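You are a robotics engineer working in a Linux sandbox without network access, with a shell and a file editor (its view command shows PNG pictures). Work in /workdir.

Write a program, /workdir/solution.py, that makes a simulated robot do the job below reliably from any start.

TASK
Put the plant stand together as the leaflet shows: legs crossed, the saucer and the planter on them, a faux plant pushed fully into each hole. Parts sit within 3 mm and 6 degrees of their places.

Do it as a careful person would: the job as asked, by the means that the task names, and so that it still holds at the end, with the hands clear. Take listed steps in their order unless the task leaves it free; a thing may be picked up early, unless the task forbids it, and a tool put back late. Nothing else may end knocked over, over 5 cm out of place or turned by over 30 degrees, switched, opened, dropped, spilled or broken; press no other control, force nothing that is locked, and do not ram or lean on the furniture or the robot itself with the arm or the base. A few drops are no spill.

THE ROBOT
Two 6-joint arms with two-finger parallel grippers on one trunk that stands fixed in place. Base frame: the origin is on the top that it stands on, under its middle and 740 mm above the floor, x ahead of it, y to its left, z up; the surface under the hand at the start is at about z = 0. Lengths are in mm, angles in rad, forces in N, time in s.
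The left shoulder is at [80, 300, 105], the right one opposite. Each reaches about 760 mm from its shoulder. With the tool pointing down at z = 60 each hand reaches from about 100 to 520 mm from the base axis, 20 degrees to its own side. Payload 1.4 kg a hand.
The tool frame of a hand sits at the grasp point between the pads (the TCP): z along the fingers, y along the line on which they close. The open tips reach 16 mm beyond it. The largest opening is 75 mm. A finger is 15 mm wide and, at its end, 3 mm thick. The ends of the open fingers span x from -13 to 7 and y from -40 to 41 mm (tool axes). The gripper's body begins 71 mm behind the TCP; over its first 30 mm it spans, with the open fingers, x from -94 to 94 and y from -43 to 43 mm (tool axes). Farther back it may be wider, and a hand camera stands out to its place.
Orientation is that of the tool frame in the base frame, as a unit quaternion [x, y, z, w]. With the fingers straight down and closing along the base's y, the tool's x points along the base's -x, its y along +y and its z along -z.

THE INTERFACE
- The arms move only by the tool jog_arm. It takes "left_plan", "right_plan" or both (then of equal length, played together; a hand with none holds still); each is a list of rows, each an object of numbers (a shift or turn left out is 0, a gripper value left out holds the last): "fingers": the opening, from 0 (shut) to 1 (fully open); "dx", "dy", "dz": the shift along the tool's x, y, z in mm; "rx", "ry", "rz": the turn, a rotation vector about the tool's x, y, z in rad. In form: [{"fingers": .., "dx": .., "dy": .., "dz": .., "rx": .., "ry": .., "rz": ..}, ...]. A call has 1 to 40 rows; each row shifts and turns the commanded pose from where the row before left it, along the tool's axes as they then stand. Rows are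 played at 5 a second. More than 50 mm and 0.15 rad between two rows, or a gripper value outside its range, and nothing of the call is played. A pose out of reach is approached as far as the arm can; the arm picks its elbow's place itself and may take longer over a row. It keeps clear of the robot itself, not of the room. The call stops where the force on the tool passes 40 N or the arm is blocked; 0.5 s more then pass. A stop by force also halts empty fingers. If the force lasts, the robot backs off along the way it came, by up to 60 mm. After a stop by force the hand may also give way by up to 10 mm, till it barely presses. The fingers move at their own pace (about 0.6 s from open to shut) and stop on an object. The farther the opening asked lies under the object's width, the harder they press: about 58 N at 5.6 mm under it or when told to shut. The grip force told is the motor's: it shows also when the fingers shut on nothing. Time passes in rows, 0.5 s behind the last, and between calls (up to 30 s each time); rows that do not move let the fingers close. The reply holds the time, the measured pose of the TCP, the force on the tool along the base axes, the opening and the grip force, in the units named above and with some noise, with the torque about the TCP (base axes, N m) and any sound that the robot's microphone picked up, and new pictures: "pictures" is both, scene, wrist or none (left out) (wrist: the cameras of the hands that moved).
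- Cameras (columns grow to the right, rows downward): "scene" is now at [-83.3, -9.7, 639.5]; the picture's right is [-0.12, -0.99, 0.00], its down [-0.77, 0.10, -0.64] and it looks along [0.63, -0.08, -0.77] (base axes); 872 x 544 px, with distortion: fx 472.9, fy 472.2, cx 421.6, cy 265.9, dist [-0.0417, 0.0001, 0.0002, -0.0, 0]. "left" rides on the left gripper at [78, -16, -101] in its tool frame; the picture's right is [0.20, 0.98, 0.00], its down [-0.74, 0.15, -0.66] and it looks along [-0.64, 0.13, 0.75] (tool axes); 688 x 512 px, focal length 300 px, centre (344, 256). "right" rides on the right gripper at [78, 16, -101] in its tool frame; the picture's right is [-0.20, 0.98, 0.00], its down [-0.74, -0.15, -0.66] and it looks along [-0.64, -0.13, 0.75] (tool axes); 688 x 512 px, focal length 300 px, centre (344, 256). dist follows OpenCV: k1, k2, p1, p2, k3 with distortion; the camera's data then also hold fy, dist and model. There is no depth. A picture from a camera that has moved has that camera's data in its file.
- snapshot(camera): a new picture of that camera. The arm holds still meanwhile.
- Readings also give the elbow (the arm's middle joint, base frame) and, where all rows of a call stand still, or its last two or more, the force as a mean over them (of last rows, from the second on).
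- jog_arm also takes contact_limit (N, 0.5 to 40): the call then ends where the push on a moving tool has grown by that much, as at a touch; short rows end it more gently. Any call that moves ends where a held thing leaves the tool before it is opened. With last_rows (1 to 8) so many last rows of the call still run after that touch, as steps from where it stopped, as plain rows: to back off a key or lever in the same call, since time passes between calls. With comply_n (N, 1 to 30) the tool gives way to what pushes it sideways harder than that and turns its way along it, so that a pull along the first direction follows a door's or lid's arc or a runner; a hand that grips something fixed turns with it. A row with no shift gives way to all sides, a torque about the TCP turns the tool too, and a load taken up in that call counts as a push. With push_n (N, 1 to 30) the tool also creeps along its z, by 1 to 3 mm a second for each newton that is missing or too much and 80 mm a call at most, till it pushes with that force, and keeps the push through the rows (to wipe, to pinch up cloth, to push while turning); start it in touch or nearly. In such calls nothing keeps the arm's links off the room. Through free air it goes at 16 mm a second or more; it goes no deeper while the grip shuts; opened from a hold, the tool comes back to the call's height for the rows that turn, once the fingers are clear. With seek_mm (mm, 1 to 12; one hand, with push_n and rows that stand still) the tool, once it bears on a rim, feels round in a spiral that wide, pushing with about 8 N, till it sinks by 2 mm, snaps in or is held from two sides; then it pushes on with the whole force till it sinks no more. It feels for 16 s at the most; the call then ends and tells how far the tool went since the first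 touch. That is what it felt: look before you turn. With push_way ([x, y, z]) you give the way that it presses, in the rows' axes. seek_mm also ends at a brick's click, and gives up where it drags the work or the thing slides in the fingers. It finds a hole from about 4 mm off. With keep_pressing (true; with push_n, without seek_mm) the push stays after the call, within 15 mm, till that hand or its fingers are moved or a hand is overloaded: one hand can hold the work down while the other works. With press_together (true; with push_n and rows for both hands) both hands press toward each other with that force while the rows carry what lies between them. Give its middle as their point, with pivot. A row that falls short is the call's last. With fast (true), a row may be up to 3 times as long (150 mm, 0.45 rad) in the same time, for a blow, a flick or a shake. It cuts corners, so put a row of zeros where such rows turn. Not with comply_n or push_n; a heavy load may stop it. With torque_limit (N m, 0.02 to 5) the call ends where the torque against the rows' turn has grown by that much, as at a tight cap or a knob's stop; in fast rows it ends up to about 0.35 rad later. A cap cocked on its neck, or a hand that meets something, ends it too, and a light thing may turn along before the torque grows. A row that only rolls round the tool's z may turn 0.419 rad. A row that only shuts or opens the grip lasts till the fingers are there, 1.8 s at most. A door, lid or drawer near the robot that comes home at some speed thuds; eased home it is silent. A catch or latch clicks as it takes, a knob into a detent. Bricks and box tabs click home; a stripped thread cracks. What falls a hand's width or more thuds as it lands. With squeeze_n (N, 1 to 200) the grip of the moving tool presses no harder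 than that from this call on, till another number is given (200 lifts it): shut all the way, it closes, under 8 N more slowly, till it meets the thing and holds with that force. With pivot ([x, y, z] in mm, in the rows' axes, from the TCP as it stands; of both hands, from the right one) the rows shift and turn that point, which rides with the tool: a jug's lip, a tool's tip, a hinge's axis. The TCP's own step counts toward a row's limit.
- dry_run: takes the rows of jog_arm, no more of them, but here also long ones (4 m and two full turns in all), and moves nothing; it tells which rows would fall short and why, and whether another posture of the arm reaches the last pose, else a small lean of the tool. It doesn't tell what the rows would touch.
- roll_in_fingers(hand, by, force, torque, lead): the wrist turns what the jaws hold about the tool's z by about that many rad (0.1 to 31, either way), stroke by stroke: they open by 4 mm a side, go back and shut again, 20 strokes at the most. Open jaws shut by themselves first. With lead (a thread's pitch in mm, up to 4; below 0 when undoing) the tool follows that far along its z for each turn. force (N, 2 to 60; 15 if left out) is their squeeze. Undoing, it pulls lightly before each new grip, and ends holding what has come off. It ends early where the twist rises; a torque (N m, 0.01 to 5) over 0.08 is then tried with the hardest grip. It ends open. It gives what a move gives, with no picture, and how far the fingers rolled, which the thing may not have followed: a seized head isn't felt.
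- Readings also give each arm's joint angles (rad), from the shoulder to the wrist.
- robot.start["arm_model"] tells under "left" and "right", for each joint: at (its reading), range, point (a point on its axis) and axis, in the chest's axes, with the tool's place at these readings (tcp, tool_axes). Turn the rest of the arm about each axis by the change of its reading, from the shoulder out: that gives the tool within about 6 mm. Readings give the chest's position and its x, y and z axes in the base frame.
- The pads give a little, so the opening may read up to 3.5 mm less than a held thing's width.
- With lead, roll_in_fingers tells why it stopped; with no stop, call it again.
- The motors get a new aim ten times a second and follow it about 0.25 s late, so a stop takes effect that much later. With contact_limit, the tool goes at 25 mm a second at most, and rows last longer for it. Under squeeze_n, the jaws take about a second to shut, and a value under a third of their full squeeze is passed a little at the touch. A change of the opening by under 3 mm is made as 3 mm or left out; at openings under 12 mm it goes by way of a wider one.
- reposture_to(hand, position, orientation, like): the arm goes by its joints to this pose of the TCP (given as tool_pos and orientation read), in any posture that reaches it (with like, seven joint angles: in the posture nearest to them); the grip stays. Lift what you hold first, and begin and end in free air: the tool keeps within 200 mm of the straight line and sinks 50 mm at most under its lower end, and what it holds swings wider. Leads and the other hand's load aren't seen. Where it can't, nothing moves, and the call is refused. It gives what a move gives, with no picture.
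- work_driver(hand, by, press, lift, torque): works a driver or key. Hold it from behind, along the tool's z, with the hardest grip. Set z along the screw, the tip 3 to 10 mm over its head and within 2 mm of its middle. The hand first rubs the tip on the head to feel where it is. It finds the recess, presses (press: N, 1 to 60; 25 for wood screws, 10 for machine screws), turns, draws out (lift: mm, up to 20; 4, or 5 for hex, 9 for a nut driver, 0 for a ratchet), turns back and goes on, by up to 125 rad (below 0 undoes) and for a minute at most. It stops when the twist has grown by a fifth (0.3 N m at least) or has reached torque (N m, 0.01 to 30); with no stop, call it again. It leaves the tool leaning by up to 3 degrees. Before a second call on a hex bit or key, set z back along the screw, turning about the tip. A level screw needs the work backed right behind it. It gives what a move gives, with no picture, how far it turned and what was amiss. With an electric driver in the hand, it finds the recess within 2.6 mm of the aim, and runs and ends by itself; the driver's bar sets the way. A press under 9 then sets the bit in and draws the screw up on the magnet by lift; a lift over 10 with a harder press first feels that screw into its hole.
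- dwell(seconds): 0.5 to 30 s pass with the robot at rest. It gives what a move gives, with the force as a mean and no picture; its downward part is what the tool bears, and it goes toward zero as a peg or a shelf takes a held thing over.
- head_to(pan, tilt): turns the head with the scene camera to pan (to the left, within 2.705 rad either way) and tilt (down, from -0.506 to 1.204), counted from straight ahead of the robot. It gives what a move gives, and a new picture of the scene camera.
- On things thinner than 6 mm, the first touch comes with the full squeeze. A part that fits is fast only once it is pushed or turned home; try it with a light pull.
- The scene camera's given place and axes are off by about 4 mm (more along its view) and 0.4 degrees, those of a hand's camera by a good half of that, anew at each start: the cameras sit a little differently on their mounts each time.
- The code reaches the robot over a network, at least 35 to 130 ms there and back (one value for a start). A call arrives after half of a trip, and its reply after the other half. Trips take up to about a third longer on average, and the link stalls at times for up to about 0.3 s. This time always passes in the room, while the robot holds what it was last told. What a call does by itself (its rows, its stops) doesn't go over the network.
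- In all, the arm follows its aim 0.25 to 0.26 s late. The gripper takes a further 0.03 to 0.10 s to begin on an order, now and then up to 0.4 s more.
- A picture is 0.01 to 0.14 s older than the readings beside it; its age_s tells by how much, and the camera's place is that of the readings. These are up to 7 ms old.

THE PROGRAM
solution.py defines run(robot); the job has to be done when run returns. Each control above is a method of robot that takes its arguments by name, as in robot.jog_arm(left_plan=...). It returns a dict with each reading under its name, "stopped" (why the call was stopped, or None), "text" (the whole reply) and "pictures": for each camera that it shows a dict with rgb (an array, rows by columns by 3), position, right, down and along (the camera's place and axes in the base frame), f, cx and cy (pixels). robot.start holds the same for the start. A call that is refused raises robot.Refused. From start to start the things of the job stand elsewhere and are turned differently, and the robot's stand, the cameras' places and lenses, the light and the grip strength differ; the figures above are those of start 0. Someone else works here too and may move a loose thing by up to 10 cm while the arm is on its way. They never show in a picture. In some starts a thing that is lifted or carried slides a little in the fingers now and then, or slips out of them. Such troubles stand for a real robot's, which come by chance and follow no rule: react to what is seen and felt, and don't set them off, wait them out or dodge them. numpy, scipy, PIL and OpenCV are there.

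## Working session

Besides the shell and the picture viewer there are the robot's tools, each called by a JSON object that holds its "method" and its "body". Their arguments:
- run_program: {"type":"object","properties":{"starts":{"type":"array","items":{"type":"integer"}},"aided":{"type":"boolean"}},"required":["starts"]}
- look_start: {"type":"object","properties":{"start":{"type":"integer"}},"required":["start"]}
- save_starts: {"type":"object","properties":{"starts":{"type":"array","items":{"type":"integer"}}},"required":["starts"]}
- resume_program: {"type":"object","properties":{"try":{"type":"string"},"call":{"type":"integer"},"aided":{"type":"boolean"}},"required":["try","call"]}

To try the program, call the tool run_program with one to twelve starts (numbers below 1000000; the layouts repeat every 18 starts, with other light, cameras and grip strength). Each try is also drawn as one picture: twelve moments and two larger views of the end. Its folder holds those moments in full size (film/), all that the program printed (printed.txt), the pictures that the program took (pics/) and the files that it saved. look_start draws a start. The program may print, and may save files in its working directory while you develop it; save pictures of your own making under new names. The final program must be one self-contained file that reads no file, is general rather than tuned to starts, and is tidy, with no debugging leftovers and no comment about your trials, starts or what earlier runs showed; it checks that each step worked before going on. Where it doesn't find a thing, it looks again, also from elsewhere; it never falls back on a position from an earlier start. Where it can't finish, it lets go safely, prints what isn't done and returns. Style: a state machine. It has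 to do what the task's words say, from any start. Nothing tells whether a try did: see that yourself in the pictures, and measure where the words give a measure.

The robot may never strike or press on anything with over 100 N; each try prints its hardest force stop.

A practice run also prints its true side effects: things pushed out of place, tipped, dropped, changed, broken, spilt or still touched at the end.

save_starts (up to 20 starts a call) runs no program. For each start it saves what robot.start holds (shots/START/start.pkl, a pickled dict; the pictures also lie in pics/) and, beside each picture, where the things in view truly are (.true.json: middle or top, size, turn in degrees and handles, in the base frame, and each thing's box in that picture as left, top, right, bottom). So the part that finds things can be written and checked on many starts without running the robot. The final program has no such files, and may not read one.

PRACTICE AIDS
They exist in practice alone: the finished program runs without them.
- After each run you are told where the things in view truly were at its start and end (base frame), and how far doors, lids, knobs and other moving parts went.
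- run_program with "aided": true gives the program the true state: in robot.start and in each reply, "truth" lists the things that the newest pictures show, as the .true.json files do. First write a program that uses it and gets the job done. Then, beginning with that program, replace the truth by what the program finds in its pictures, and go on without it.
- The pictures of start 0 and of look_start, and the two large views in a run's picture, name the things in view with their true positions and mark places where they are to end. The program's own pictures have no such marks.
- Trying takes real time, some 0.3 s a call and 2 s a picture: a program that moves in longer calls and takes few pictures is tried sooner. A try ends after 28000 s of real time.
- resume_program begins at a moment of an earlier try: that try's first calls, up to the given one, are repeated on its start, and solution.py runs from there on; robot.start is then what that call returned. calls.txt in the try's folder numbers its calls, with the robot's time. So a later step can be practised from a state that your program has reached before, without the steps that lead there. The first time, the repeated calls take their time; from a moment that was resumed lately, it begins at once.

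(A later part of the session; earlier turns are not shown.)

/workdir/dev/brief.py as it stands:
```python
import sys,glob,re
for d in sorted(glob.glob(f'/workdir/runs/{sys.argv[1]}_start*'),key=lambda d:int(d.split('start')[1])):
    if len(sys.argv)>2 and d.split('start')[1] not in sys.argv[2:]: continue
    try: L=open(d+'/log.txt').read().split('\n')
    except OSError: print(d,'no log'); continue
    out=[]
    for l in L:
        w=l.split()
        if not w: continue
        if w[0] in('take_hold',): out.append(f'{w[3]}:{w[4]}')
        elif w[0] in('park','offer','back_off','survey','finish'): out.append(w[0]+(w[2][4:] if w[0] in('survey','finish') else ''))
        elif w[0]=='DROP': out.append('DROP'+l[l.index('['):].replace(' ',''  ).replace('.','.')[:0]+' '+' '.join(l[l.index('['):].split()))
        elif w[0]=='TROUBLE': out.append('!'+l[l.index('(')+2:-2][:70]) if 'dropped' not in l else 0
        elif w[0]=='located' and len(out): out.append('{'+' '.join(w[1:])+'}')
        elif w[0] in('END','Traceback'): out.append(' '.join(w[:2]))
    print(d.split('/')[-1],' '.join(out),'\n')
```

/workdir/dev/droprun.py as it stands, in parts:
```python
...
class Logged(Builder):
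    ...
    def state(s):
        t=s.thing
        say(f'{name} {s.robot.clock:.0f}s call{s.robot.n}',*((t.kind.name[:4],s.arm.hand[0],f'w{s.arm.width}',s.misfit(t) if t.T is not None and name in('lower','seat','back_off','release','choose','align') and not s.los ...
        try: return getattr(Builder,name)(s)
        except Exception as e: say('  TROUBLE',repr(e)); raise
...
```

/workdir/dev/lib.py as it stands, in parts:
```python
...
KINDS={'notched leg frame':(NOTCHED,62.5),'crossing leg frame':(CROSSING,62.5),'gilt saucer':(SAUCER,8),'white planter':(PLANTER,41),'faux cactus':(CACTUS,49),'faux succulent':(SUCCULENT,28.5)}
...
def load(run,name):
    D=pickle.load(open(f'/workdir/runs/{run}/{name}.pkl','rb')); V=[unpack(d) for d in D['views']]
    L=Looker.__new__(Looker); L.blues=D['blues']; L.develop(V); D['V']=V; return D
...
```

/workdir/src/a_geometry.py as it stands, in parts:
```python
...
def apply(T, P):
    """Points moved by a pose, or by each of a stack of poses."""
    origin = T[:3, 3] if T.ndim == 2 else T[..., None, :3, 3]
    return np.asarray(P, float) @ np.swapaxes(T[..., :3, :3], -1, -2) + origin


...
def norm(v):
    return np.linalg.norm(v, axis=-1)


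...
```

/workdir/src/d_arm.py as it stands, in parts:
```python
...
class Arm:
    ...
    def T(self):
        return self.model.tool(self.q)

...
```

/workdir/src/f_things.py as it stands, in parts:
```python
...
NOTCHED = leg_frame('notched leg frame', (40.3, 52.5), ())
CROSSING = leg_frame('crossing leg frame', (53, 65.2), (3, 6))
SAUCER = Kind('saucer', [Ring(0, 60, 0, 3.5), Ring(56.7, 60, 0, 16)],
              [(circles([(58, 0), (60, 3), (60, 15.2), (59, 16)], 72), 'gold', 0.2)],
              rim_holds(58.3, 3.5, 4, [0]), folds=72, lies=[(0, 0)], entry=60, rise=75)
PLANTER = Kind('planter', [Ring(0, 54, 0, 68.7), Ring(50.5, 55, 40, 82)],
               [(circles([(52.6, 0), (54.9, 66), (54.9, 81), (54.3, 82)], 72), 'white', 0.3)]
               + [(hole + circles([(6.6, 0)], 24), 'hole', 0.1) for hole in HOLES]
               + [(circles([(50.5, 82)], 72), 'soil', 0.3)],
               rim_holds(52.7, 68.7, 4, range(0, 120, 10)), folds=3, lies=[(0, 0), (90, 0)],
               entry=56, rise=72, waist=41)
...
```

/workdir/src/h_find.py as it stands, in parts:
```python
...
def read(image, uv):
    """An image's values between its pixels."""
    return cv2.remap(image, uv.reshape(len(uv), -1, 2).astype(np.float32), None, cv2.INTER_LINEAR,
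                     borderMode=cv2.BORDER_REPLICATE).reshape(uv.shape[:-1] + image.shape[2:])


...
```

{"method": "run_program", "body": {"starts": [40,46,47,48,49,50,51,52,53,54], "aided": true}}

```text
start 40: the program ran to its end; ended at 825 s after 372 calls; force stops 0; side effects: none; picture: runs/027_start40/film.png
truly, at the start (base frame, mm): crossing leg frame middle [428.0, -97.0, 69.0], turned 0.0 degrees; gilt saucer middle [277.0, 349.0, 14.0], turned 62.0 degrees; white planter middle [452.0, 301.0, 47.0], turned -134.0 degrees; faux cactus middle [260.0, 231.0, 21.0], turned 125.0 degrees; faux succulent middle [222.0, -77.0, 35.0], turned -109.0 degrees; faux succulent middle [166.0, -170.0, 28.0], turned 143.0 degrees; notched leg frame middle [368.0, 103.0, 69.0], turned -90.0 degrees; planter project board middle [368.0, 103.0, 15.0], turned -90.0 degrees; plant stand leaflet middle [649.0, 367.0, 133.0], turned -90.0 degrees
truly, at the end (base frame, mm): crossing leg frame middle [368.0, 103.0, 69.0], turned 0.0 degrees; gilt saucer middle [368.0, 101.0, 80.0], turned 71.0 degrees; white planter middle [368.0, 101.0, 117.0], turned 151.0 degrees; faux cactus middle [396.0, 101.0, 171.0], turned -112.0 degrees; faux succulent middle [354.0, 76.0, 151.0], turned -36.0 degrees; faux succulent middle [354.0, 125.0, 151.0], turned -50.0 degrees; notched leg frame middle [368.0, 103.0, 69.0], turned -90.0 degrees; planter project board middle [368.0, 103.0, 15.0], turned -90.0 degrees; plant stand leaflet middle [649.0, 367.0, 133.0], turned -90.0 degrees
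approach: the cactus is not where it was
The plant stand is put together.

start 46: the program ran to its end; ended at 719 s after 367 calls; force stops 0; side effects: none; picture: runs/027_start46/film.png
truly, at the start (base frame, mm): crossing leg frame middle [428.0, -97.0, 69.0], turned 0.0 degrees; gilt saucer middle [288.0, 278.0, 14.0], turned -90.0 degrees; white planter middle [452.0, 378.0, 47.0], turned 36.0 degrees; faux cactus middle [511.0, 55.0, 21.0], turned -24.0 degrees; faux succulent middle [69.0, -93.0, 28.0], turned 105.0 degrees; faux succulent middle [243.0, -143.0, 35.0], turned -53.0 degrees; notched leg frame middle [368.0, 103.0, 69.0], turned -90.0 degrees; planter project board middle [368.0, 103.0, 15.0], turned -90.0 degrees; plant stand leaflet middle [638.0, 362.0, 133.0], turned -90.0 degrees
truly, at the end (base frame, mm): crossing leg frame middle [368.0, 103.0, 69.0], turned 0.0 degrees; gilt saucer middle [368.0, 102.0, 80.0], turned -131.0 degrees; white planter middle [367.0, 102.0, 117.0], turned 30.0 degrees; faux cactus middle [395.0, 102.0, 171.0], turned -135.0 degrees; faux succulent middle [354.0, 127.0, 151.0], turned 66.0 degrees; faux succulent middle [354.0, 78.0, 151.0], turned 4.0 degrees; notched leg frame middle [368.0, 103.0, 69.0], turned -90.0 degrees; planter project board middle [368.0, 103.0, 15.0], turned -90.0 degrees; plant stand leaflet middle [638.0, 362.0, 133.0], turned -90.0 degrees
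The plant stand is put together.

start 47: the program ran to its end; ended at 859 s after 405 calls; force stops 0; side effects: none; picture: runs/027_start47/film.png
truly, at the start (base frame, mm): crossing leg frame middle [428.0, -197.0, 69.0], turned 0.0 degrees; gilt saucer middle [248.0, 176.0, 14.0], turned 81.0 degrees; white planter middle [448.0, 218.0, 47.0], turned -90.0 degrees; faux cactus middle [472.0, -14.0, 21.0], turned 23.0 degrees; faux succulent middle [123.0, -174.0, 29.0], turned 106.0 degrees; faux succulent middle [243.0, -381.0, 29.0], turned 49.0 degrees; plant stand leaflet middle [644.0, 209.0, 133.0], turned -92.0 degrees; notched leg frame middle [368.0, 3.0, 69.0], turned -90.0 degrees; planter project board middle [368.0, 3.0, 15.0], turned -90.0 degrees
truly, at the end (base frame, mm): crossing leg frame middle [367.0, 3.0, 69.0], turned 0.0 degrees; gilt saucer middle [366.0, 3.0, 80.0], turned 26.0 degrees; white planter middle [365.0, 3.0, 117.0], turned -90.0 degrees; faux cactus middle [393.0, 3.0, 171.0], turned -164.0 degrees; faux succulent middle [350.0, 27.0, 151.0], turned -162.0 degrees; faux succulent middle [351.0, -21.0, 151.0], turned -176.0 degrees; notched leg frame middle [368.0, 3.0, 69.0], turned -90.0 degrees; planter project board middle [368.0, 3.0, 15.0], turned -90.0 degrees
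approach: the succulent is not where it was
The plant stand is put together.

start 48: the program ran to its end; ended at 705 s after 353 calls; force stops 0; side effects: none; picture: runs/027_start48/film.png
truly, at the start (base frame, mm): crossing leg frame middle [428.0, -97.0, 69.0], turned 0.0 degrees; gilt saucer middle [259.0, 291.0, 14.0], turned 15.0 degrees; white planter middle [448.0, 335.0, 47.0], turned 113.0 degrees; faux cactus middle [404.0, -35.0, 21.0], turned -121.0 degrees; faux succulent middle [271.0, -267.0, 29.0], turned 58.0 degrees; faux succulent middle [119.0, -106.0, 29.0], turned 144.0 degrees; notched leg frame middle [368.0, 103.0, 69.0], turned -90.0 degrees; planter project board middle [368.0, 103.0, 15.0], turned -90.0 degrees; plant stand leaflet middle [650.0, 356.0, 133.0], turned -90.0 degrees
truly, at the end (base frame, mm): crossing leg frame middle [368.0, 102.0, 69.0], turned 0.0 degrees; gilt saucer middle [367.0, 100.0, 80.0], turned 42.0 degrees; white planter middle [366.0, 99.0, 117.0], turned 32.0 degrees; faux cactus middle [408.0, -29.0, 21.0], turned -121.0 degrees; faux succulent middle [353.0, 75.0, 151.0], turned -40.0 degrees; faux succulent middle [351.0, 123.0, 151.0], turned 163.0 degrees; notched leg frame middle [368.0, 102.0, 69.0], turned -90.0 degrees; planter project board middle [368.0, 103.0, 15.0], turned -90.0 degrees; plant stand leaflet middle [650.0, 356.0, 133.0], turned -90.0 degrees
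approach: the succulent is not where it was
approach: the succulent has moved
Not in place: succulent, cactus

start 49: the program ran to its end; ended at 700 s after 350 calls; force stops 0; side effects: none; picture: runs/027_start49/film.png
truly, at the start (base frame, mm): crossing leg frame middle [428.0, -97.0, 69.0], turned 0.0 degrees; gilt saucer middle [289.0, 354.0, 14.0], turned 75.0 degrees; white planter middle [433.0, 331.0, 47.0], turned 89.0 degrees; faux cactus middle [307.0, 108.0, 21.0], turned -16.0 degrees; faux succulent middle [144.0, -159.0, 29.0], turned -74.0 degrees; faux succulent middle [110.0, -73.0, 29.0], turned -101.0 degrees; notched leg frame middle [368.0, 103.0, 69.0], turned -90.0 degrees; planter project board middle [368.0, 103.0, 15.0], turned -90.0 degrees; plant stand leaflet middle [642.0, 348.0, 133.0], turned -91.0 degrees
truly, at the end (base frame, mm): crossing leg frame middle [369.0, 104.0, 69.0], turned 1.0 degrees; gilt saucer middle [370.0, 105.0, 80.0], turned -1.0 degrees; white planter middle [369.0, 104.0, 117.0], turned 32.0 degrees; faux cactus middle [397.0, 104.0, 171.0], turned 114.0 degrees; faux succulent middle [354.0, 127.0, 151.0], turned -28.0 degrees; faux succulent middle [357.0, 79.0, 151.0], turned -174.0 degrees; notched leg frame middle [370.0, 104.0, 69.0], turned -89.0 degrees; planter project board middle [368.0, 103.0, 15.0], turned -90.0 degrees; plant stand leaflet middle [642.0, 348.0, 133.0], turned -91.0 degrees
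The plant stand is put together.

start 50: the program ran to its end; ended at 882 s after 459 calls; force stops 0; side effects: none; picture: runs/027_start50/film.png
truly, at the start (base frame, mm): crossing leg frame middle [428.0, -97.0, 69.0], turned 0.0 degrees; gilt saucer middle [271.0, 289.0, 14.0], turned -109.0 degrees; white planter middle [448.0, 359.0, 47.0], turned -118.0 degrees; faux cactus middle [417.0, 15.0, 21.0], turned 120.0 degrees; faux succulent middle [255.0, -285.0, 29.0], turned 53.0 degrees; faux succulent middle [178.0, -167.0, 29.0], turned -23.0 degrees; notched leg frame middle [368.0, 103.0, 69.0], turned -90.0 degrees; planter project board middle [368.0, 103.0, 15.0], turned -90.0 degrees; plant stand leaflet middle [646.0, 402.0, 133.0], turned -91.0 degrees
truly, at the end (base frame, mm): crossing leg frame middle [368.0, 102.0, 69.0], turned 0.0 degrees; gilt saucer middle [370.0, 101.0, 80.0], turned -147.0 degrees; white planter middle [371.0, 100.0, 117.0], turned -91.0 degrees; faux cactus middle [399.0, 100.0, 171.0], turned 22.0 degrees; faux succulent middle [357.0, 76.0, 151.0], turned 151.0 degrees; faux succulent middle [358.0, 125.0, 151.0], turned 2.0 degrees; notched leg frame middle [368.0, 103.0, 69.0], turned -90.0 degrees; planter project board middle [368.0, 103.0, 15.0], turned -90.0 degrees; plant stand leaflet middle [646.0, 402.0, 133.0], turned -91.0 degrees
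carry: the left arm was stopped: stopped in row 6 (left hand): the held thing left the tool; the commanded pose is now the measured one
Not in place: cactus

start 51: the program ran to its end; ended at 810 s after 381 calls; force stops 0; side effects: none; picture: runs/027_start51/film.png
truly, at the start (base frame, mm): crossing leg frame middle [428.0, -147.0, 69.0], turned 0.0 degrees; gilt saucer middle [244.0, 238.0, 14.0], turned -96.0 degrees; white planter middle [439.0, 305.0, 47.0], turned 135.0 degrees; faux cactus middle [463.0, 37.0, 21.0], turned 125.0 degrees; faux succulent middle [154.0, -156.0, 29.0], turned -64.0 degrees; faux succulent middle [227.0, -253.0, 29.0], turned -180.0 degrees; plant stand leaflet middle [641.0, 280.0, 133.0], turned -91.0 degrees; notched leg frame middle [368.0, 53.0, 69.0], turned -90.0 degrees; planter project board middle [368.0, 53.0, 15.0], turned -90.0 degrees
truly, at the end (base frame, mm): crossing leg frame middle [368.0, 52.0, 69.0], turned 0.0 degrees; gilt saucer middle [368.0, 52.0, 80.0], turned -41.0 degrees; white planter middle [369.0, 53.0, 117.0], turned 151.0 degrees; faux cactus middle [397.0, 54.0, 171.0], turned -2.0 degrees; faux succulent middle [355.0, 77.0, 151.0], turned -129.0 degrees; faux succulent middle [355.0, 29.0, 151.0], turned -86.0 degrees; notched leg frame middle [368.0, 52.0, 69.0], turned -90.0 degrees; plant stand leaflet middle [641.0, 280.0, 133.0], turned -91.0 degrees; planter project board middle [368.0, 53.0, 15.0], turned -90.0 degrees
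approach: the succulent is not where it was
The plant stand is put together.

start 52: the program ran to its end; ended at 691 s after 334 calls; force stops 0; side effects: none; picture: runs/027_start52/film.png
truly, at the start (base frame, mm): crossing leg frame middle [428.0, -97.0, 69.0], turned 0.0 degrees; gilt saucer middle [280.0, 332.0, 14.0], turned -119.0 degrees; white planter middle [446.0, 391.0, 47.0], turned -105.0 degrees; faux cactus middle [284.0, 78.0, 21.0], turned 48.0 degrees; faux succulent middle [208.0, -84.0, 29.0], turned -144.0 degrees; faux succulent middle [231.0, -181.0, 35.0], turned 25.0 degrees; notched leg frame middle [368.0, 103.0, 69.0], turned -90.0 degrees; plant stand leaflet middle [636.0, 349.0, 133.0], turned -90.0 degrees; planter project board middle [368.0, 103.0, 15.0], turned -90.0 degrees
truly, at the end (base frame, mm): crossing leg frame middle [367.0, 103.0, 69.0], turned 0.0 degrees; gilt saucer middle [366.0, 102.0, 80.0], turned 114.0 degrees; white planter middle [365.0, 101.0, 117.0], turned 149.0 degrees; faux cactus middle [393.0, 100.0, 171.0], turned 84.0 degrees; faux succulent middle [352.0, 125.0, 151.0], turned -160.0 degrees; faux succulent middle [351.0, 77.0, 151.0], turned 90.0 degrees; notched leg frame middle [368.0, 103.0, 69.0], turned -90.0 degrees; planter project board middle [368.0, 103.0, 15.0], turned -90.0 degrees; plant stand leaflet middle [636.0, 349.0, 133.0], turned -90.0 degrees
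The plant stand is put together.

start 53: the program ran to its end; ended at 724 s after 364 calls; force stops 0; side effects: none; picture: runs/027_start53/film.png
truly, at the start (base frame, mm): crossing leg frame middle [428.0, -97.0, 69.0], turned 0.0 degrees; gilt saucer middle [308.0, 318.0, 14.0], turned -175.0 degrees; white planter middle [448.0, 318.0, 47.0], turned -90.0 degrees; faux cactus middle [429.0, 110.0, 21.0], turned 146.0 degrees; faux succulent middle [135.0, -107.0, 29.0], turned -140.0 degrees; faux succulent middle [179.0, -216.0, 29.0], turned -75.0 degrees; notched leg frame middle [368.0, 103.0, 69.0], turned -90.0 degrees; plant stand leaflet middle [641.0, 324.0, 133.0], turned -93.0 degrees; planter project board middle [368.0, 103.0, 15.0], turned -90.0 degrees
truly, at the end (base frame, mm): crossing leg frame middle [367.0, 103.0, 69.0], turned 0.0 degrees; gilt saucer middle [367.0, 103.0, 80.0], turned 112.0 degrees; white planter middle [368.0, 102.0, 117.0], turned -90.0 degrees; faux cactus middle [396.0, 102.0, 171.0], turned -2.0 degrees; faux succulent middle [354.0, 78.0, 151.0], turned -85.0 degrees; faux succulent middle [354.0, 126.0, 151.0], turned -68.0 degrees; notched leg frame middle [368.0, 103.0, 69.0], turned -90.0 degrees; planter project board middle [368.0, 103.0, 15.0], turned -90.0 degrees; plant stand leaflet middle [641.0, 324.0, 133.0], turned -93.0 degrees
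The plant stand is put together.

start 54: the program ran to its end; ended at 715 s after 346 calls; force stops 0; side effects: none; picture: runs/027_start54/film.png
truly, at the start (base frame, mm): crossing leg frame middle [428.0, -197.0, 69.0], turned 0.0 degrees; gilt saucer middle [266.0, 264.0, 14.0], turned 158.0 degrees; white planter middle [435.0, 290.0, 47.0], turned 170.0 degrees; faux cactus middle [436.0, 11.0, 21.0], turned 13.0 degrees; faux succulent middle [256.0, -356.0, 29.0], turned 55.0 degrees; faux succulent middle [124.0, -200.0, 29.0], turned 85.0 degrees; plant stand leaflet middle [638.0, 262.0, 133.0], turned -90.0 degrees; notched leg frame middle [368.0, 3.0, 69.0], turned -90.0 degrees; planter project board middle [368.0, 3.0, 15.0], turned -90.0 degrees
truly, at the end (base frame, mm): crossing leg frame middle [368.0, 3.0, 69.0], turned 0.0 degrees; gilt saucer middle [367.0, 2.0, 80.0], turned 120.0 degrees; white planter middle [367.0, 1.0, 117.0], turned 150.0 degrees; faux cactus middle [394.0, 1.0, 171.0], turned 51.0 degrees; faux succulent middle [353.0, -24.0, 151.0], turned -153.0 degrees; faux succulent middle [353.0, 25.0, 151.0], turned 176.0 degrees; notched leg frame middle [368.0, 3.0, 69.0], turned -90.0 degrees; plant stand leaflet middle [638.0, 262.0, 133.0], turned -90.0 degrees; planter project board middle [368.0, 3.0, 15.0], turned -90.0 degrees
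approach: the left arm was stopped: out of reach
approach: the left arm was stopped: out of reach
The plant stand is put together.
```

```bash
cd /workdir/dev; python brief.py 027 | cut -c1-700; cat > r3.py <<'E'
from lib import *
# true and estimated level offsets of saucer and planter from the frames, by look
for d in sorted(glob.glob(f'/workdir/runs/{sys.argv[1]}_start*')):
    if len(sys.argv)>2 and d.split('start')[1] not in sys.argv[2:]: continue
    L=open(d+'/log.txt').read().split('\n'); state={}; last=''
    for l in L:
        w=l.split()
        if w and w[0].startswith('look'): state[int(w[0][4:])]=last
        elif w and not l.startswith(' ') and len(w)>3: last=w[0][:4]+':'+w[3]
    out=[]; prev=None
    for f in sorted(glob.glob(d+'/look*.pkl')):
        r=pickle.load(open(f,'rb'))
        if r['mat'] is None: continue
        tr={t['name']:np.array(t['centre'])-r['mat'] for t in r['truth']}
        if 'white planter' in tr and 'gilt saucer' in tr and 'crossing leg frame' in tr and norm(tr['white planter'][:2])<10 and tr['white planter'][2]<114:
            s=' '.join(f'{tr[n][0]:.0f},{tr[n][1]:.0f}' for n in('crossing leg frame','gilt saucer','white planter'))
            if s!=prev: out.append(f'{f[-6:-4]} {state.get(int(f[-7:-4]))} [{s}]')
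            prev=s
    print(d.split('/')[-1],' '.join(out))
E
export OMP_NUM_THREADS=1 OPENBLAS_NUM_THREADS=1; python r3.py 027
```

```text
027_start40 cros:l !the cactus is not where it was survey87 {cact [-73.6 50.8 15.1] t90} cact:l park sauc:l plan:l succ:r offer succ:l succ:r cact:l finish369 END 824.5 

027_start46 cros:r back_off sauc:l plan:l back_off back_off back_off succ:r offer succ:l back_off succ:r cact:r finish364 END 719.1 

027_start47 cros:r cact:r park sauc:r plan:l back_off back_off back_off !the succulent is not where it was survey237 {succ [-189.2 -216.6 22.4] t167} succ:r offer succ:l succ:r cact:r finish402 END 859.3 

027_start48 cros:r sauc:l plan:l succ:l !the succulent is not where it was survey218 {succ [-203.8 -364.6 8.7] t63} !the succulent has moved succ:l back_off back_off back_off back_off back_off back_off back_off finish346 END 704.8 

027_start49 cact:l park cros:l sauc:l back_off plan:l back_off back_off succ:l succ:r cact:l finish347 END 699.8 

027_start50 cact:l park cros:l sauc:l plan:l !the left arm was stopped: stopped in row 6 (left hand): the held thing survey178 {plan [ 38.5 308.5 39.9] t6} plan:l back_off succ:l succ:r cact:l back_off back_off back_off back_off back_off back_off back_off finish452 END 882.1 

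027_start51 cact:l park cros:r sauc:l plan:l !the succulent is not where it was survey210 {succ [-216.1 -115.7 21.1] t167} succ:r succ:r offer succ:l cact:l finish378 END 809.6 

027_start52 cact:r park cros:l sauc:l plan:l succ:l succ:r cact:l finish331 END 691.3 

027_start53 cact:l park cros:l sauc:l plan:l back_off succ:l succ:r back_off cact:l finish361 END 724.5 

027_start54 cact:r park cros:r sauc:l plan:l back_off !the left arm was stopped: out of reach !the left arm was stopped: out of reach succ:l succ:r cact:r finish343 END 714.7 

027_start40 28 seat:plan [1,0 0,-1 0,-1] 29 rele:plan [1,0 -1,-1 0,-1] 40 seat:succ [1,0 0,-1 0,-2] 48 seat:succ [1,0 0,-1 0,-3] 50 appr:cact [0,0 0,-1 0,-3] 56 seat:cact [0,0 0,-2 0,-2]
027_start46 27 seat:plan [0,0 -1,-1 0,-2] 30 seat:plan [0,0 -1,-1 0,-1] 35 rele:plan [0,0 -1,-1 0,0] 46 alig:succ [0,0 -1,-1 0,-1] 47 seat:succ [0,0 0,-1 1,-1] 55 seat:succ [0,0 0,-1 0,-2] 63 seat:cact [0,0 0,-1 -1,-1]
027_start47 27 seat:plan [-1,0 -2,0 -2,-1] 31 alig:plan [-1,0 -2,0 -1,-1] 33 seat:plan [-1,0 -2,0 -2,-1] 36 seat:plan [-1,0 -2,0 -1,-1] 51 seat:succ [-1,0 -2,0 -3,0]
027_start48 22 seat:plan [0,0 0,0 0,-1] 30 seat:succ [0,0 0,-1 0,-2] 43 alig:succ [0,0 -1,-2 -1,-3] 45 alig:succ [0,0 -1,-2 -2,-3] 50 alig:succ [0,-1 -1,-2 -2,-4] 51 alig:succ [0,-1 -1,-3 -2,-4]
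027_start49 30 seat:plan [1,1 2,2 1,1] 31 alig:plan [1,1 2,2 1,0] 37 seat:plan [1,1 2,2 1,1] 53 seat:succ [1,1 2,2 2,1] 61 seat:cact [1,1 2,2 1,1]
027_start50 34 seat:plan [0,0 0,0 1,-1] 42 seat:succ [0,0 0,0 0,-1] 52 seat:succ [0,0 0,-1 1,-2] 60 alig:cact [0,0 1,-1 2,-2] 62 alig:cact [0,0 2,-2 2,-3] 64 alig:cact [0,-1 2,-2 3,-3]
027_start51 27 seat:plan [0,0 0,0 1,-1] 35 alig:succ [0,-1 0,-1 1,-1] 57 seat:cact [0,-1 0,-1 1,0]
027_start52 26 seat:plan [-1,0 -1,0 -1,-1] 40 alig:succ [-1,0 -2,-1 -3,-2]
027_start53 28 seat:plan [-1,0 -1,1 0,-1] 31 seat:plan [-1,0 -1,0 0,0] 49 seat:succ [-1,0 -1,0 0,-1]
027_start54 26 seat:plan [0,0 -1,-1 -1,-2] 29 seat:plan [0,0 -1,-1 0,-1] 48 seat:succ [0,0 -1,-1 0,-2] 56 seat:cact [0,0 -1,-1 -1,-2]
```

```bash
cd /workdir; grep -v "^  settle" runs/027_start48/log.txt | sed -n '/^approach.*succ/,$p' | cut -c1-200 | sed 's/ yaw-\?0//g' | sed -n 1,62p
```

```text
approach 352s call169 succ l w21.8 
  look24 call174 ls 0 0 0 54 81 83 0 succ [-248.5 -208.8   23. ] t0.6 err[0.5 0.2 0. ] t0
  look25 call177 ls 0 0 0 69 0 82 0 succ [-249.1 -208.9   23. ] t0.5 err[-0.1  0.1  0. ] t0
take_hold 377s call180 succ l w61.8 
decide 384s call182 succ l w41.8 
  look26 call184 ls 0 0 0 70 75 82 0 succ [-248.6 -212.2   47.7] t1.0 err[ 0.4 -0.2 -0.3] t0
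carry 385s call184 succ l w41.8 
  look27 call189 lrs 82 85 74 86 85 75 56 succ [ -9.3  22.3 189.7] t1.4 err[-0.3  0.3 -0.3] t1 | plan [ -0.5  -1.4 110.6] t0.6 err[-0.5 -0.4 -0.4] t0
align 406s call190 succ l w41.8 [ 5.7 28.8  1.7]
  look28 call192 lrs 86 81 81 88 83 73 58 succ [-18.8  26.6 173.7] t1.8 err[0.2 0.6 0.7] t2 | plan [  0.1  -0.5 110.2] t0.6 err[ 0.1  0.5 -0.8] t0
  look29 call197 lrs 83 82 84 87 87 70 59 succ [-16.4  25.1 175.5] t1.9 err[0.6 1.1 0.5] t2 | plan [  0.6  -0.2 110.4] t0.5 err[ 0.6  0.8 -0.6] t0
lower 412s call197 succ l w41.8 [ 3.6 31.   1.4]
seat 418s call199 succ l w41.8 [0.2 0.9 0.2]
  press 12 [ 0.   0.   0.   0.1  0.1 -0.3]
  look30 call205 lrs 87 83 83 81 86 69 59 succ [-13.   24.1 143.9] t0.8 err[-0.   1.1 -1.1] t1 | plan [  0.9  -0.9 110.2] t0.5 err[ 0.9  1.1 -0.8] t0
release 424s call205 succ l w41.8 [0.9 0.4 1.1]
  look31 call210 lrs 84 78 81 82 85 84 62 succ [-12.9  23.3 144.4] t0.3 err[ 0.1  0.3 -0.6] t0 | plan [  0.7  -1.4 110.5] t0.6 err[ 0.7  0.6 -0.5] t0
choose 433s call210 succ l w53.9 [0.5 0.  0.8]
approach 433s call210 succ r w75.1 
  look32 call216 rs 76 71 47 76 -- 75 0 
  TROUBLE Trouble('the succulent is not where it was')
recover 449s call216 succ r w62.1 
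choose 454s call218 succ r w62.1 
survey 454s call218 succ r w62.1 
  look33 call235 lllsrrs 76 73 47 76 -- 75 71 
  located succ [-203.8 -364.6    8.7] t63
choose 502s call235 succ r w75.1 [389.7 136.1  63. ]
approach 502s call235 succ l w74.8 
  look34 call239 ls 71 0 29 62 90 75 0 succ [-203.6 -364.1    8.6] t62.2 err[ 1.4  0.9 -0.4] t63
  look35 call242 ls 71 0 29 66 92 75 0 succ [-203.1 -364.3    8.6] t61.4 err[ 1.9  0.7 -0.4] t63
  TROUBLE Trouble('the succulent has moved')
recover 520s call242 succ l w61.8 
choose 527s call245 succ l w61.8 [389.4 136.3  61.6]
approach 527s call245 succ l w61.8 
  look36 call249 ls 75 0 29 69 66 75 0 succ [-202.1 -364.2    8.6] t61.5 err[ 2.9  0.8 -0.4] t63
  look37 call252 ls 76 0 41 70 72 73 0 succ [-201.8 -364.     8.6] t61.5 err[ 3.2  1.  -0.4] t63
take_hold 555s call261 succ l w61.8 
decide 561s call263 succ l w41.8 
  look38 call265 l?s 74 0 23 69 70 75 0 succ [-201.5 -365.5   42.4] t61.8 err[ 2.5  0.5 -0.6] t63
carry 562s call265 succ l w41.8 
  look39 call271 lrs 89 86 75 73 80 83 89 succ [-17.  -22.4 192.9] t0.4 err[-0.  -0.4  0.9] t1 | plan [  0.5  -1.6 110.6] t0.3 err[ 0.5  0.4 -0.4] yaw-1 t0
align 590s call272 succ l w41.8 [ 3.8 33.1  2.9]
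  look40 call274 lrs 89 87 73 77 80 80 89 succ [-16.8 -21.5 177. ] t4.7 err[0.2 0.5 0. ] t4 | plan [  0.8  -1.8 110.7] t0.3 err[ 0.8  0.2 -0.3] yaw-1 t0
  look41 call279 lrs 88 86 75 74 83 83 89 succ [-17.1 -25.6 175. ] t3.8 err[-0.1  0.4 -1. ] t3 | plan [  0.6  -2.  110.4] t0.3 err[ 0.6  0.  -0.6] yaw-1 t0
  look42 call289 lrs 87 85 76 76 83 82 89 succ [-17.5 -25.7 175.7] t3.9 err[ 0.5  1.3 -1.3] t3 | plan [  0.9  -1.3 110.4] t0.4 err[ 0.9  0.7 -0.6] yaw-1 t0
lower 606s call289 succ l w41.8 [ 3.8 31.3  3.5]
back_off 609s call290 succ l w41.8 [ 2.  19.3  2.2]
align 612s call291 succ l w41.8 [ 3.8 31.6  3.4]
  look43 call293 lrs 87 84 70 73 79 79 89 succ [-17.4 -26.1 175.9] t4.1 err[ 0.6  0.9 -0.1] t3 | plan [ -0.3  -2.8 110.6] t0.4 err[ 0.7  0.2 -0.4] yaw-1 t0
  look44 call300 lrs 83 84 73 74 83 81 87 succ [-18.1 -25.  177.1] t2.2 err[ 0.9  1.  -0.9] t5 | plan [ -0.3  -2.9 110.5] t0.3 err[ 0.7  0.1 -0.5] yaw-1 t0
lower 621s call300 succ l w41.8 [ 4.  32.6  2.1]
back_off 625s call301 succ l w41.8 [ 1.6 20.2  1.7]
align 627s call302 succ l w41.8 [ 3.7 33.3  2.3]
  look45 call304 lrs 82 84 71 79 82 84 89 succ [-18.1 -25.2 178. ] t3.2 err[-0.1  0.8 -0. ] t5 | plan [ -1.1  -3.  110.7] t0.4 err[ 0.9 -0.  -0.3] yaw-1 t0
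  look46 call310 lrs 86 85 73 79 84 82 89 succ [-17.  -25.8 174.9] t3.0 err[ 0.   1.2 -1.1] t4 | plan [ -1.3  -3.3 110.6] t0.3 err[ 0.7 -0.3 -0.4] yaw-1 t0
  look47 call315 lrs 82 83 71 79 86 87 88 succ [-19.1 -26.5 174.9] t1.9 err[-0.1  0.5 -0.1] t4 | plan [ -1.3  -3.1 110.6] t0.3 err[ 0.7 -0.1 -0.4] yaw-1 t0
lower 640s call315 succ l w41.8 [ 3.9 30.2  1.7]
back_off 644s call316 succ l w41.8 [ 1.7 21.   0.2]
align 646s call317 succ l w41.8 [ 3.9 31.8  1.8]
  look48 call319 lrs 83 83 73 77 80 80 88 succ [-19.  -26.9 176.3] t2.1 err[ 0.   0.1 -0.7] t4 | plan [ -1.4  -3.4 110.6] t0.4 err[ 0.6 -0.4 -0.4] yaw-1 t0
lower 647s call319 succ l w41.8 [ 3.8 31.7  1.9]
back_off 650s call320 succ l w41.8 [ 1.4 20.9  0.5]
```

```bash
cd /workdir; sed -n '/^take_hold.*succ r/,$p' runs/027_start50/log.txt | cut -c1-200 | sed 's/ yaw-\?0//g' | sed -n 1,62p
```

```text
take_hold 636s call308 succ r w62.0 
decide 641s call310 succ r w41.7 
  look46 call312 r?s 38 0 0 0 0 82 68 succ [-114.4 -387.5   46.6] t0.8 err[ 0.6  0.5 -0.4] t0
carry 642s call312 succ r w41.7 
  look47 call318 rls 77 85 58 84 83 84 81 succ [-10.1 -27.1 197.3] t3.7 err[-0.1 -0.1  0.3] t3 | plan [  0.6  -1.1 110.3] t0.4 err[ 0.6 -0.1 -0.7] yaw1 t0
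align 668s call319 succ r w41.7 [ 3.  21.3  0.5]
  look48 call321 rls 79 84 52 87 83 81 82 succ [ -9.9 -24.9 166.7] t0.9 err[-0.9 -0.9 -0.3] t0 | plan [ -0.   -1.1 110. ] t0.4 err[-0.  -0.1 -1. ] yaw1 t0
  settle [ 1.2 -0.5 -0.3 -4.9 -1.1  8.8] 5 [ 0.  -1.1 -0.  -0.4  0.1  2. ]
  look49 call328 rls 83 84 52 88 86 84 84 succ [-13.8 -26.3 173.2] t1.1 err[ 0.2 -0.3  0.2] t1 | plan [  0.5  -1.5 110.3] t0.4 err[ 0.5 -0.5 -0.7] yaw1 t0
  settle [ 0.1 -1.4 10.2 -0.2 -0.5  2.4] 4 [ 0.7  1.   0.5 -0.7 -0.6 -1.6]
  look50 call334 rls 79 85 59 86 80 83 82 succ [-14.8 -26.4 177.6] t2.7 err[-0.8 -0.4 -0.4] t2 | plan [  0.3  -1.3 110.2] t0.5 err[ 0.3 -0.3 -0.8] t0
  settle [ 1.   1.3 -9.4 -0.6 -0.1 -2.2] 3 [-0.  -0.8 -0.4  0.5  0.3 -1. ]
  look51 call339 rls 84 84 56 86 83 80 84 succ [-14.9 -27.  176.3] t2.2 err[ 0.1 -0.   0.3] t1 | plan [  0.2  -1.  110.3] t0.5 err[ 0.2 -0.  -0.7] yaw1 t0
lower 690s call339 succ r w41.7 [ 2.3 32.   1.9]
seat 697s call341 succ r w41.7 [0.7 0.1 0.2]
  press 12 [-0.1 -0.  -0.1  0.8 -0.6  0.1]
  look52 call347 rls 88 85 77 86 85 73 85 succ [-12.5 -26.2 143.6] t2.7 err[-0.5 -0.2 -1.4] t1 | plan [  0.6  -1.7 109.8] t0.4 err[-0.4  0.3 -1.2] t0
release 704s call347 succ r w41.7 [0.7 0.4 2.6]
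  look53 call352 rls 81 83 61 80 83 82 84 succ [-13.2 -26.7 144.2] t0.3 err[-1.2 -0.7 -0.8] t0 | plan [  0.5  -1.5 110.2] t0.5 err[-0.5  0.5 -0.8] t0
choose 713s call352 succ r w53.4 [1.1 0.  0.7]
approach 713s call352 cact l w74.9 
  look54 call358 ls 74 75 68 45 0 0 87 cact [ 31.5 165.7  14.6] t89.6 err[ 0.5 -0.3 -0.4] t90
  look55 call361 ls 88 80 56 42 0 0 88 cact [ 31.7 165.6  14.4] t90.1 err[ 0.7 -0.4 -0.6] t90
  settle [ 0.3  0.8  0.5 -0.1  1.6 -2.1] 3 [-0.8  0.7  0.7 -0.3 -0.2  0.2]
  settle [-0.3 -0.1  0.3  0.9  0.6  1. ] 1 [-0.5  0.1  0.4 -0.2  0.5  0.3]
take_hold 744s call366 cact l w48.0 
decide 750s call368 cact l w28.1 
  look56 call370 ls 90 86 52 30 0 0 90 cact [ 34.1 165.1  35.3] t89.9 err[ 1.1  0.1 -0.7] t90
carry 751s call370 cact l w28.1 
  look57 call375 lrs 74 0 23 70 83 68 81 cact [ 29.2  -1.3 204.7] t1.8 err[1.2 0.7 0.7] t2 | plan [  2.1  -1.4 110.4] t0.4 err[ 1.1  0.6 -0.6] t0
align 770s call376 cact l w28.1 [ 5.5 35.8  2.6]
  look58 call378 lrs 81 0 29 72 81 68 80 cact [ 23.7   0.2 201. ] t2.8 err[0.7 0.2 1. ] t3 | plan [  1.4  -1.7 110.6] t0.4 err[ 0.4  0.3 -0.4] yaw1 t0
  settle [-0.1  0.7 10.1  1.3 -0.4 -4.4] 3 [ 0.3 -0.7  0.6  0.3  0.3 -0.6]
  look59 call383 lrs 80 0 23 75 80 71 75 cact [ 25.7  -0.5 197.1] t1.8 err[1.7 1.5 0.1] t2 | plan [  0.8  -2.  110.7] t0.4 err[-0.2  0.  -0.3] yaw1 t0
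lower 777s call383 cact l w28.1 [ 2.7 31.6  2. ]
back_off 780s call384 cact l w28.1 [ 2.6 18.8  0.6]
align 783s call385 cact l w28.1 [ 1.4 31.6  2.3]
  look60 call387 lrs 74 0 23 74 83 72 77 cact [ 27.6  -0.2 196.9] t2.1 err[ 1.6  1.8 -0.1] t2 | plan [  1.2  -2.5 110.8] t0.4 err[-0.8 -0.5 -0.2] yaw1 t0
  settle [ 0.6  0.  -0.5 -2.1 -0.9 -0.1] 1 [ 0.5 -0.   0.4  0.3  0.8 -0.4]
  look61 call390 lrs 74 0 23 74 82 70 77 cact [ 25.4  -1.8 197.1] t1.9 err[1.4 1.2 0.1] t2 | plan [  1.2  -2.7 110.9] t0.4 err[-0.8 -0.7 -0.1] yaw1 t0
lower 786s call390 cact l w28.1 [ 3.5 31.6  2.1]
back_off 790s call391 cact l w28.1 [ 2.3 19.2  1. ]
align 792s call392 cact l w28.1 [ 1.4 33.5  2.9]
  look62 call394 lrs 74 0 23 76 85 72 75 cact [ 27.1  -2.3 199.3] t2.6 err[1.1 1.7 0.3] t3 | plan [  1.6  -3.1 110.9] t0.4 err[-0.4 -0.1 -0.1] t0
  settle [ 0.4  0.7 -0.7 -1.6  0.1 -2.5] 2 [ 0.2 -0.  -0.4  0.6  0.4  0.1]
  look63 call398 lrs 74 0 15 76 84 71 78 cact [ 25.6  -2.9 196.7] t1.9 err[ 0.6  1.1 -0.3] t2 | plan [  1.7  -3.3 111. ] t0.4 err[-0.3 -0.3 -0. ] t0
lower 797s call398 cact l w28.1 [ 3.8 31.2  2.2]
back_off 800s call399 cact l w28.1 [ 2.4 19.9  0.9]
align 803s call400 cact l w28.1 [ 1.5 34.6  3.2]
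  look64 call402 lrs 73 0 23 78 82 74 76 cact [ 27.8  -3.1 200. ] t2.2 err[ 1.8  1.9 -0. ] t3 | plan [  1.8  -3.4 111. ] t0.4 err[-1.2 -0.4  0. ] yaw1 t0
  settle [ 0.2  0.4 -2.  -1.8  0.  -3.1] 5 [-0.5  0.3 -1.   0.4  0.3  0.3]
  look65 call409 lrs 72 0 23 76 84 73 76 cact [ 25.4  -4.3 196.8] t2.2 err[ 1.4  1.7 -0.2] t3 | plan [  1.9  -3.4 111.1] t0.4 err[-1.1 -0.4  0.1] yaw1 t0
lower 811s call409 cact l w28.1 [ 4.2 31.1  2.4]
back_off 814s call410 cact l w28.1 [ 1.8 20.1  1.2]
align 816s call411 cact l w28.1 [ 2.1 31.3  2.8]
  look66 call413 lrs 80 0 15 79 82 72 75 cact [ 27.7  -4.6 197. ] t2.8 err[1.7 1.4 0. ] t3 | plan [  2.   -3.4 111.3] t0.4 err[-1.  -0.4  0.3] t0
  settle [-1.   0.8 -1.2 -1.9  0.4  0.1] 8 [-0.9  0.2 -1.2  0.   0.3 -0.6]
  look67 call423 lrs 73 0 15 80 82 74 78 cact [ 26.1  -4.3 197.7] t2.3 err[ 1.1  1.7 -0.3] t3 | plan [  2.   -3.3 111.3] t0.4 err[-1.  -0.3  0.3] t0
lower 827s call423 cact l w28.1 [ 3.6 31.9  2.4]
back_off 830s call424 cact l w28.1 [ 2.5 19.6  1.4]
align 833s call425 cact l w28.1 [ 1.6 32.1  3. ]
  look68 call427 lrs 77 0 15 77 86 67 74 cact [ 28.3  -4.4 197.9] t2.6 err[ 1.3  1.6 -0.1] t3 | plan [  2.   -3.4 111.3] t0.5 err[-1.  -0.4  0.3] t0
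```

```bash
cd /workdir/dev; cat > r4.py <<'E'
from lib import *
rows=[]
for d in sorted(glob.glob('/workdir/runs/02[467]_start*')):
    R=[]
    for f in sorted(glob.glob(d+'/look*.pkl')):
        r=pickle.load(open(f,'rb')); r['n']=len(r['views']); r['lead']=r['views'][0]['camera'][0]; r['unsure']=any(v['doubt'][3]>2 for v in r['views']); del r['views']; R.append(r)
    hist=[]
    for r,nx in zip(R,R[1:]):
        if r['mat'] is None or any(t[1] is None for t in nx['things'][:4]): continue
        tr={t['name']:np.array(t['centre'])-r['mat'] for t in r['truth']}
        K=[NOTCHED,CROSSING,SAUCER,PLANTER]; T=[t[1] for t in nx['things'][:4]]
        if r['n']!=3 or not nx['things'][1][2]: continue
        fr=(apply(T[0],46*Z)+apply(T[1],46*Z))[:2]/2; hist.append(fr)
        if not nx['things'][3][2] or not all(n in tr for n in list(KINDS)[:4]): continue
        t=[tr[n][:2] for n in list(KINDS)[:4]]
        rows.append(np.r_[int(d.split('start')[1]),r['lead']=='l',fr,np.median(hist,0),apply(T[2],8*Z)[:2],apply(T[3],41*Z)[:2],(t[0]+t[1])/2,t[2],t[3],r['mat'][:2]])
A=np.array(rows); pickle.dump(A,open('r4.pkl','wb'))
fr,med,sa,pl,tf,ts,tp=[A[:,i:i+2] for i in range(2,16,2)]
def st(n,e): print(n.ljust(26),'mean',e.mean(0),'sd',e.std(0),'p90,p99,max',np.percentile(norm(e),[90,99,100]))
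print(len(A))
st('frames abs',fr-tf); st('frames median abs',med-tf); st('saucer abs',sa-ts); st('planter abs',pl-tp)
st('planter-frames',pl-fr-tp+tf); st('planter-median',pl-med-tp+tf); st('planter-mix',pl-(med+fr)/2-tp+tf); st('planter-saucer',pl-sa-tp+ts); st('saucer-frames',sa-fr-ts+tf)
for l in (0,1): st(f'planter-frames lead{l}',(pl-fr-tp+tf)[A[:,1]==l])
st('true saucer-frames',ts-tf); st('true planter-frames',tp-tf); st('true planter-saucer',tp-ts); st('true frames',tf)
E
export OMP_NUM_THREADS=1 OPENBLAS_NUM_THREADS=1; python r4.py; sed -n '/^carry.*succ l/,/^seat/p' ../runs/027_start52/log.txt | cut -c1-200 | head -8
```

```text
331
frames abs                 mean [0.06 0.03] sd [0.5  0.62] p90,p99,max [1.2  1.6  1.82]
frames median abs          mean [0.14 0.24] sd [0.27 0.3 ] p90,p99,max [0.69 1.03 1.26]
saucer abs                 mean [-0.03  0.09] sd [0.65 1.04] p90,p99,max [2.31 3.05 3.49]
planter abs                mean [0.28 0.13] sd [0.55 0.57] p90,p99,max [1.27 1.81 2.17]
planter-frames             mean [0.22 0.1 ] sd [0.57 0.48] p90,p99,max [1.23 1.8  2.06]
planter-median             mean [ 0.14 -0.11] sd [0.64 0.62] p90,p99,max [1.34 2.06 2.38]
planter-mix                mean [ 0.18 -0.  ] sd [0.56 0.47] p90,p99,max [1.1  1.67 1.96]
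planter-saucer             mean [0.3  0.04] sd [0.52 0.95] p90,p99,max [2.19 3.14 3.58]
saucer-frames              mean [-0.08  0.07] sd [0.65 0.84] p90,p99,max [1.72 3.67 4.04]
planter-frames lead0       mean [0.38 0.29] sd [0.41 0.48] p90,p99,max [1.15 1.64 1.71]
planter-frames lead1       mean [ 0.11 -0.03] sd [0.64 0.43] p90,p99,max [1.28 1.95 2.06]
true saucer-frames         mean [-0.5  -0.31] sd [0.89 0.83] p90,p99,max [2.24 2.5  2.83]
true planter-frames        mean [-0.23 -0.86] sd [1.05 1.08] p90,p99,max [2.83 3.91 3.91]
true planter-saucer        mean [ 0.27 -0.55] sd [0.78 0.66] p90,p99,max [1.41 2.   2.24]
true frames                mean [ 0.04 -0.05] sd [0.4  0.53] p90,p99,max [1.  1.8 1.8]
carry 463s call215 succ l w41.8 
  look31 call220 lrs 86 85 71 87 88 77 81 succ [-15.2  25.  191.8] t0.5 err[0.8 0.  0.8] yaw-0 t1 | plan [ -0.3  -0.6 110.5] t0.5 err[ 0.7  0.4 -0.5] yaw-0 t0
align 482s call221 succ l w41.8 [ 4.  33.1  2.3]
  look32 call223 lrs 86 84 71 86 84 79 82 succ [-17.5  25.3 177.5] t3.1 err[0.5 0.3 0.5] yaw-0 t3 | plan [ -0.5  -0.6 110.3] t0.5 err[ 0.5  0.4 -0.7] yaw-0 t0
  settle [-0.2  0.5 10.9  0.5 -0.2 -2. ] 8 [-0.4 -0.7  0.2 -0.4 -1.2 -0.2]
  look33 call233 lrs 87 86 70 86 86 80 83 succ [-16.1  25.9 175.6] t1.8 err[-0.1 -0.1  0.6] yaw-0 t2 | plan [ -0.7  -0.8 110.3] t0.3 err[ 0.3  0.2 -0.7] yaw-1 t0
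lower 496s call233 succ l w41.8 [ 3.1 31.3  1.4]
seat 501s call235 succ l w41.8 [0.4 0.4 0.3]
```

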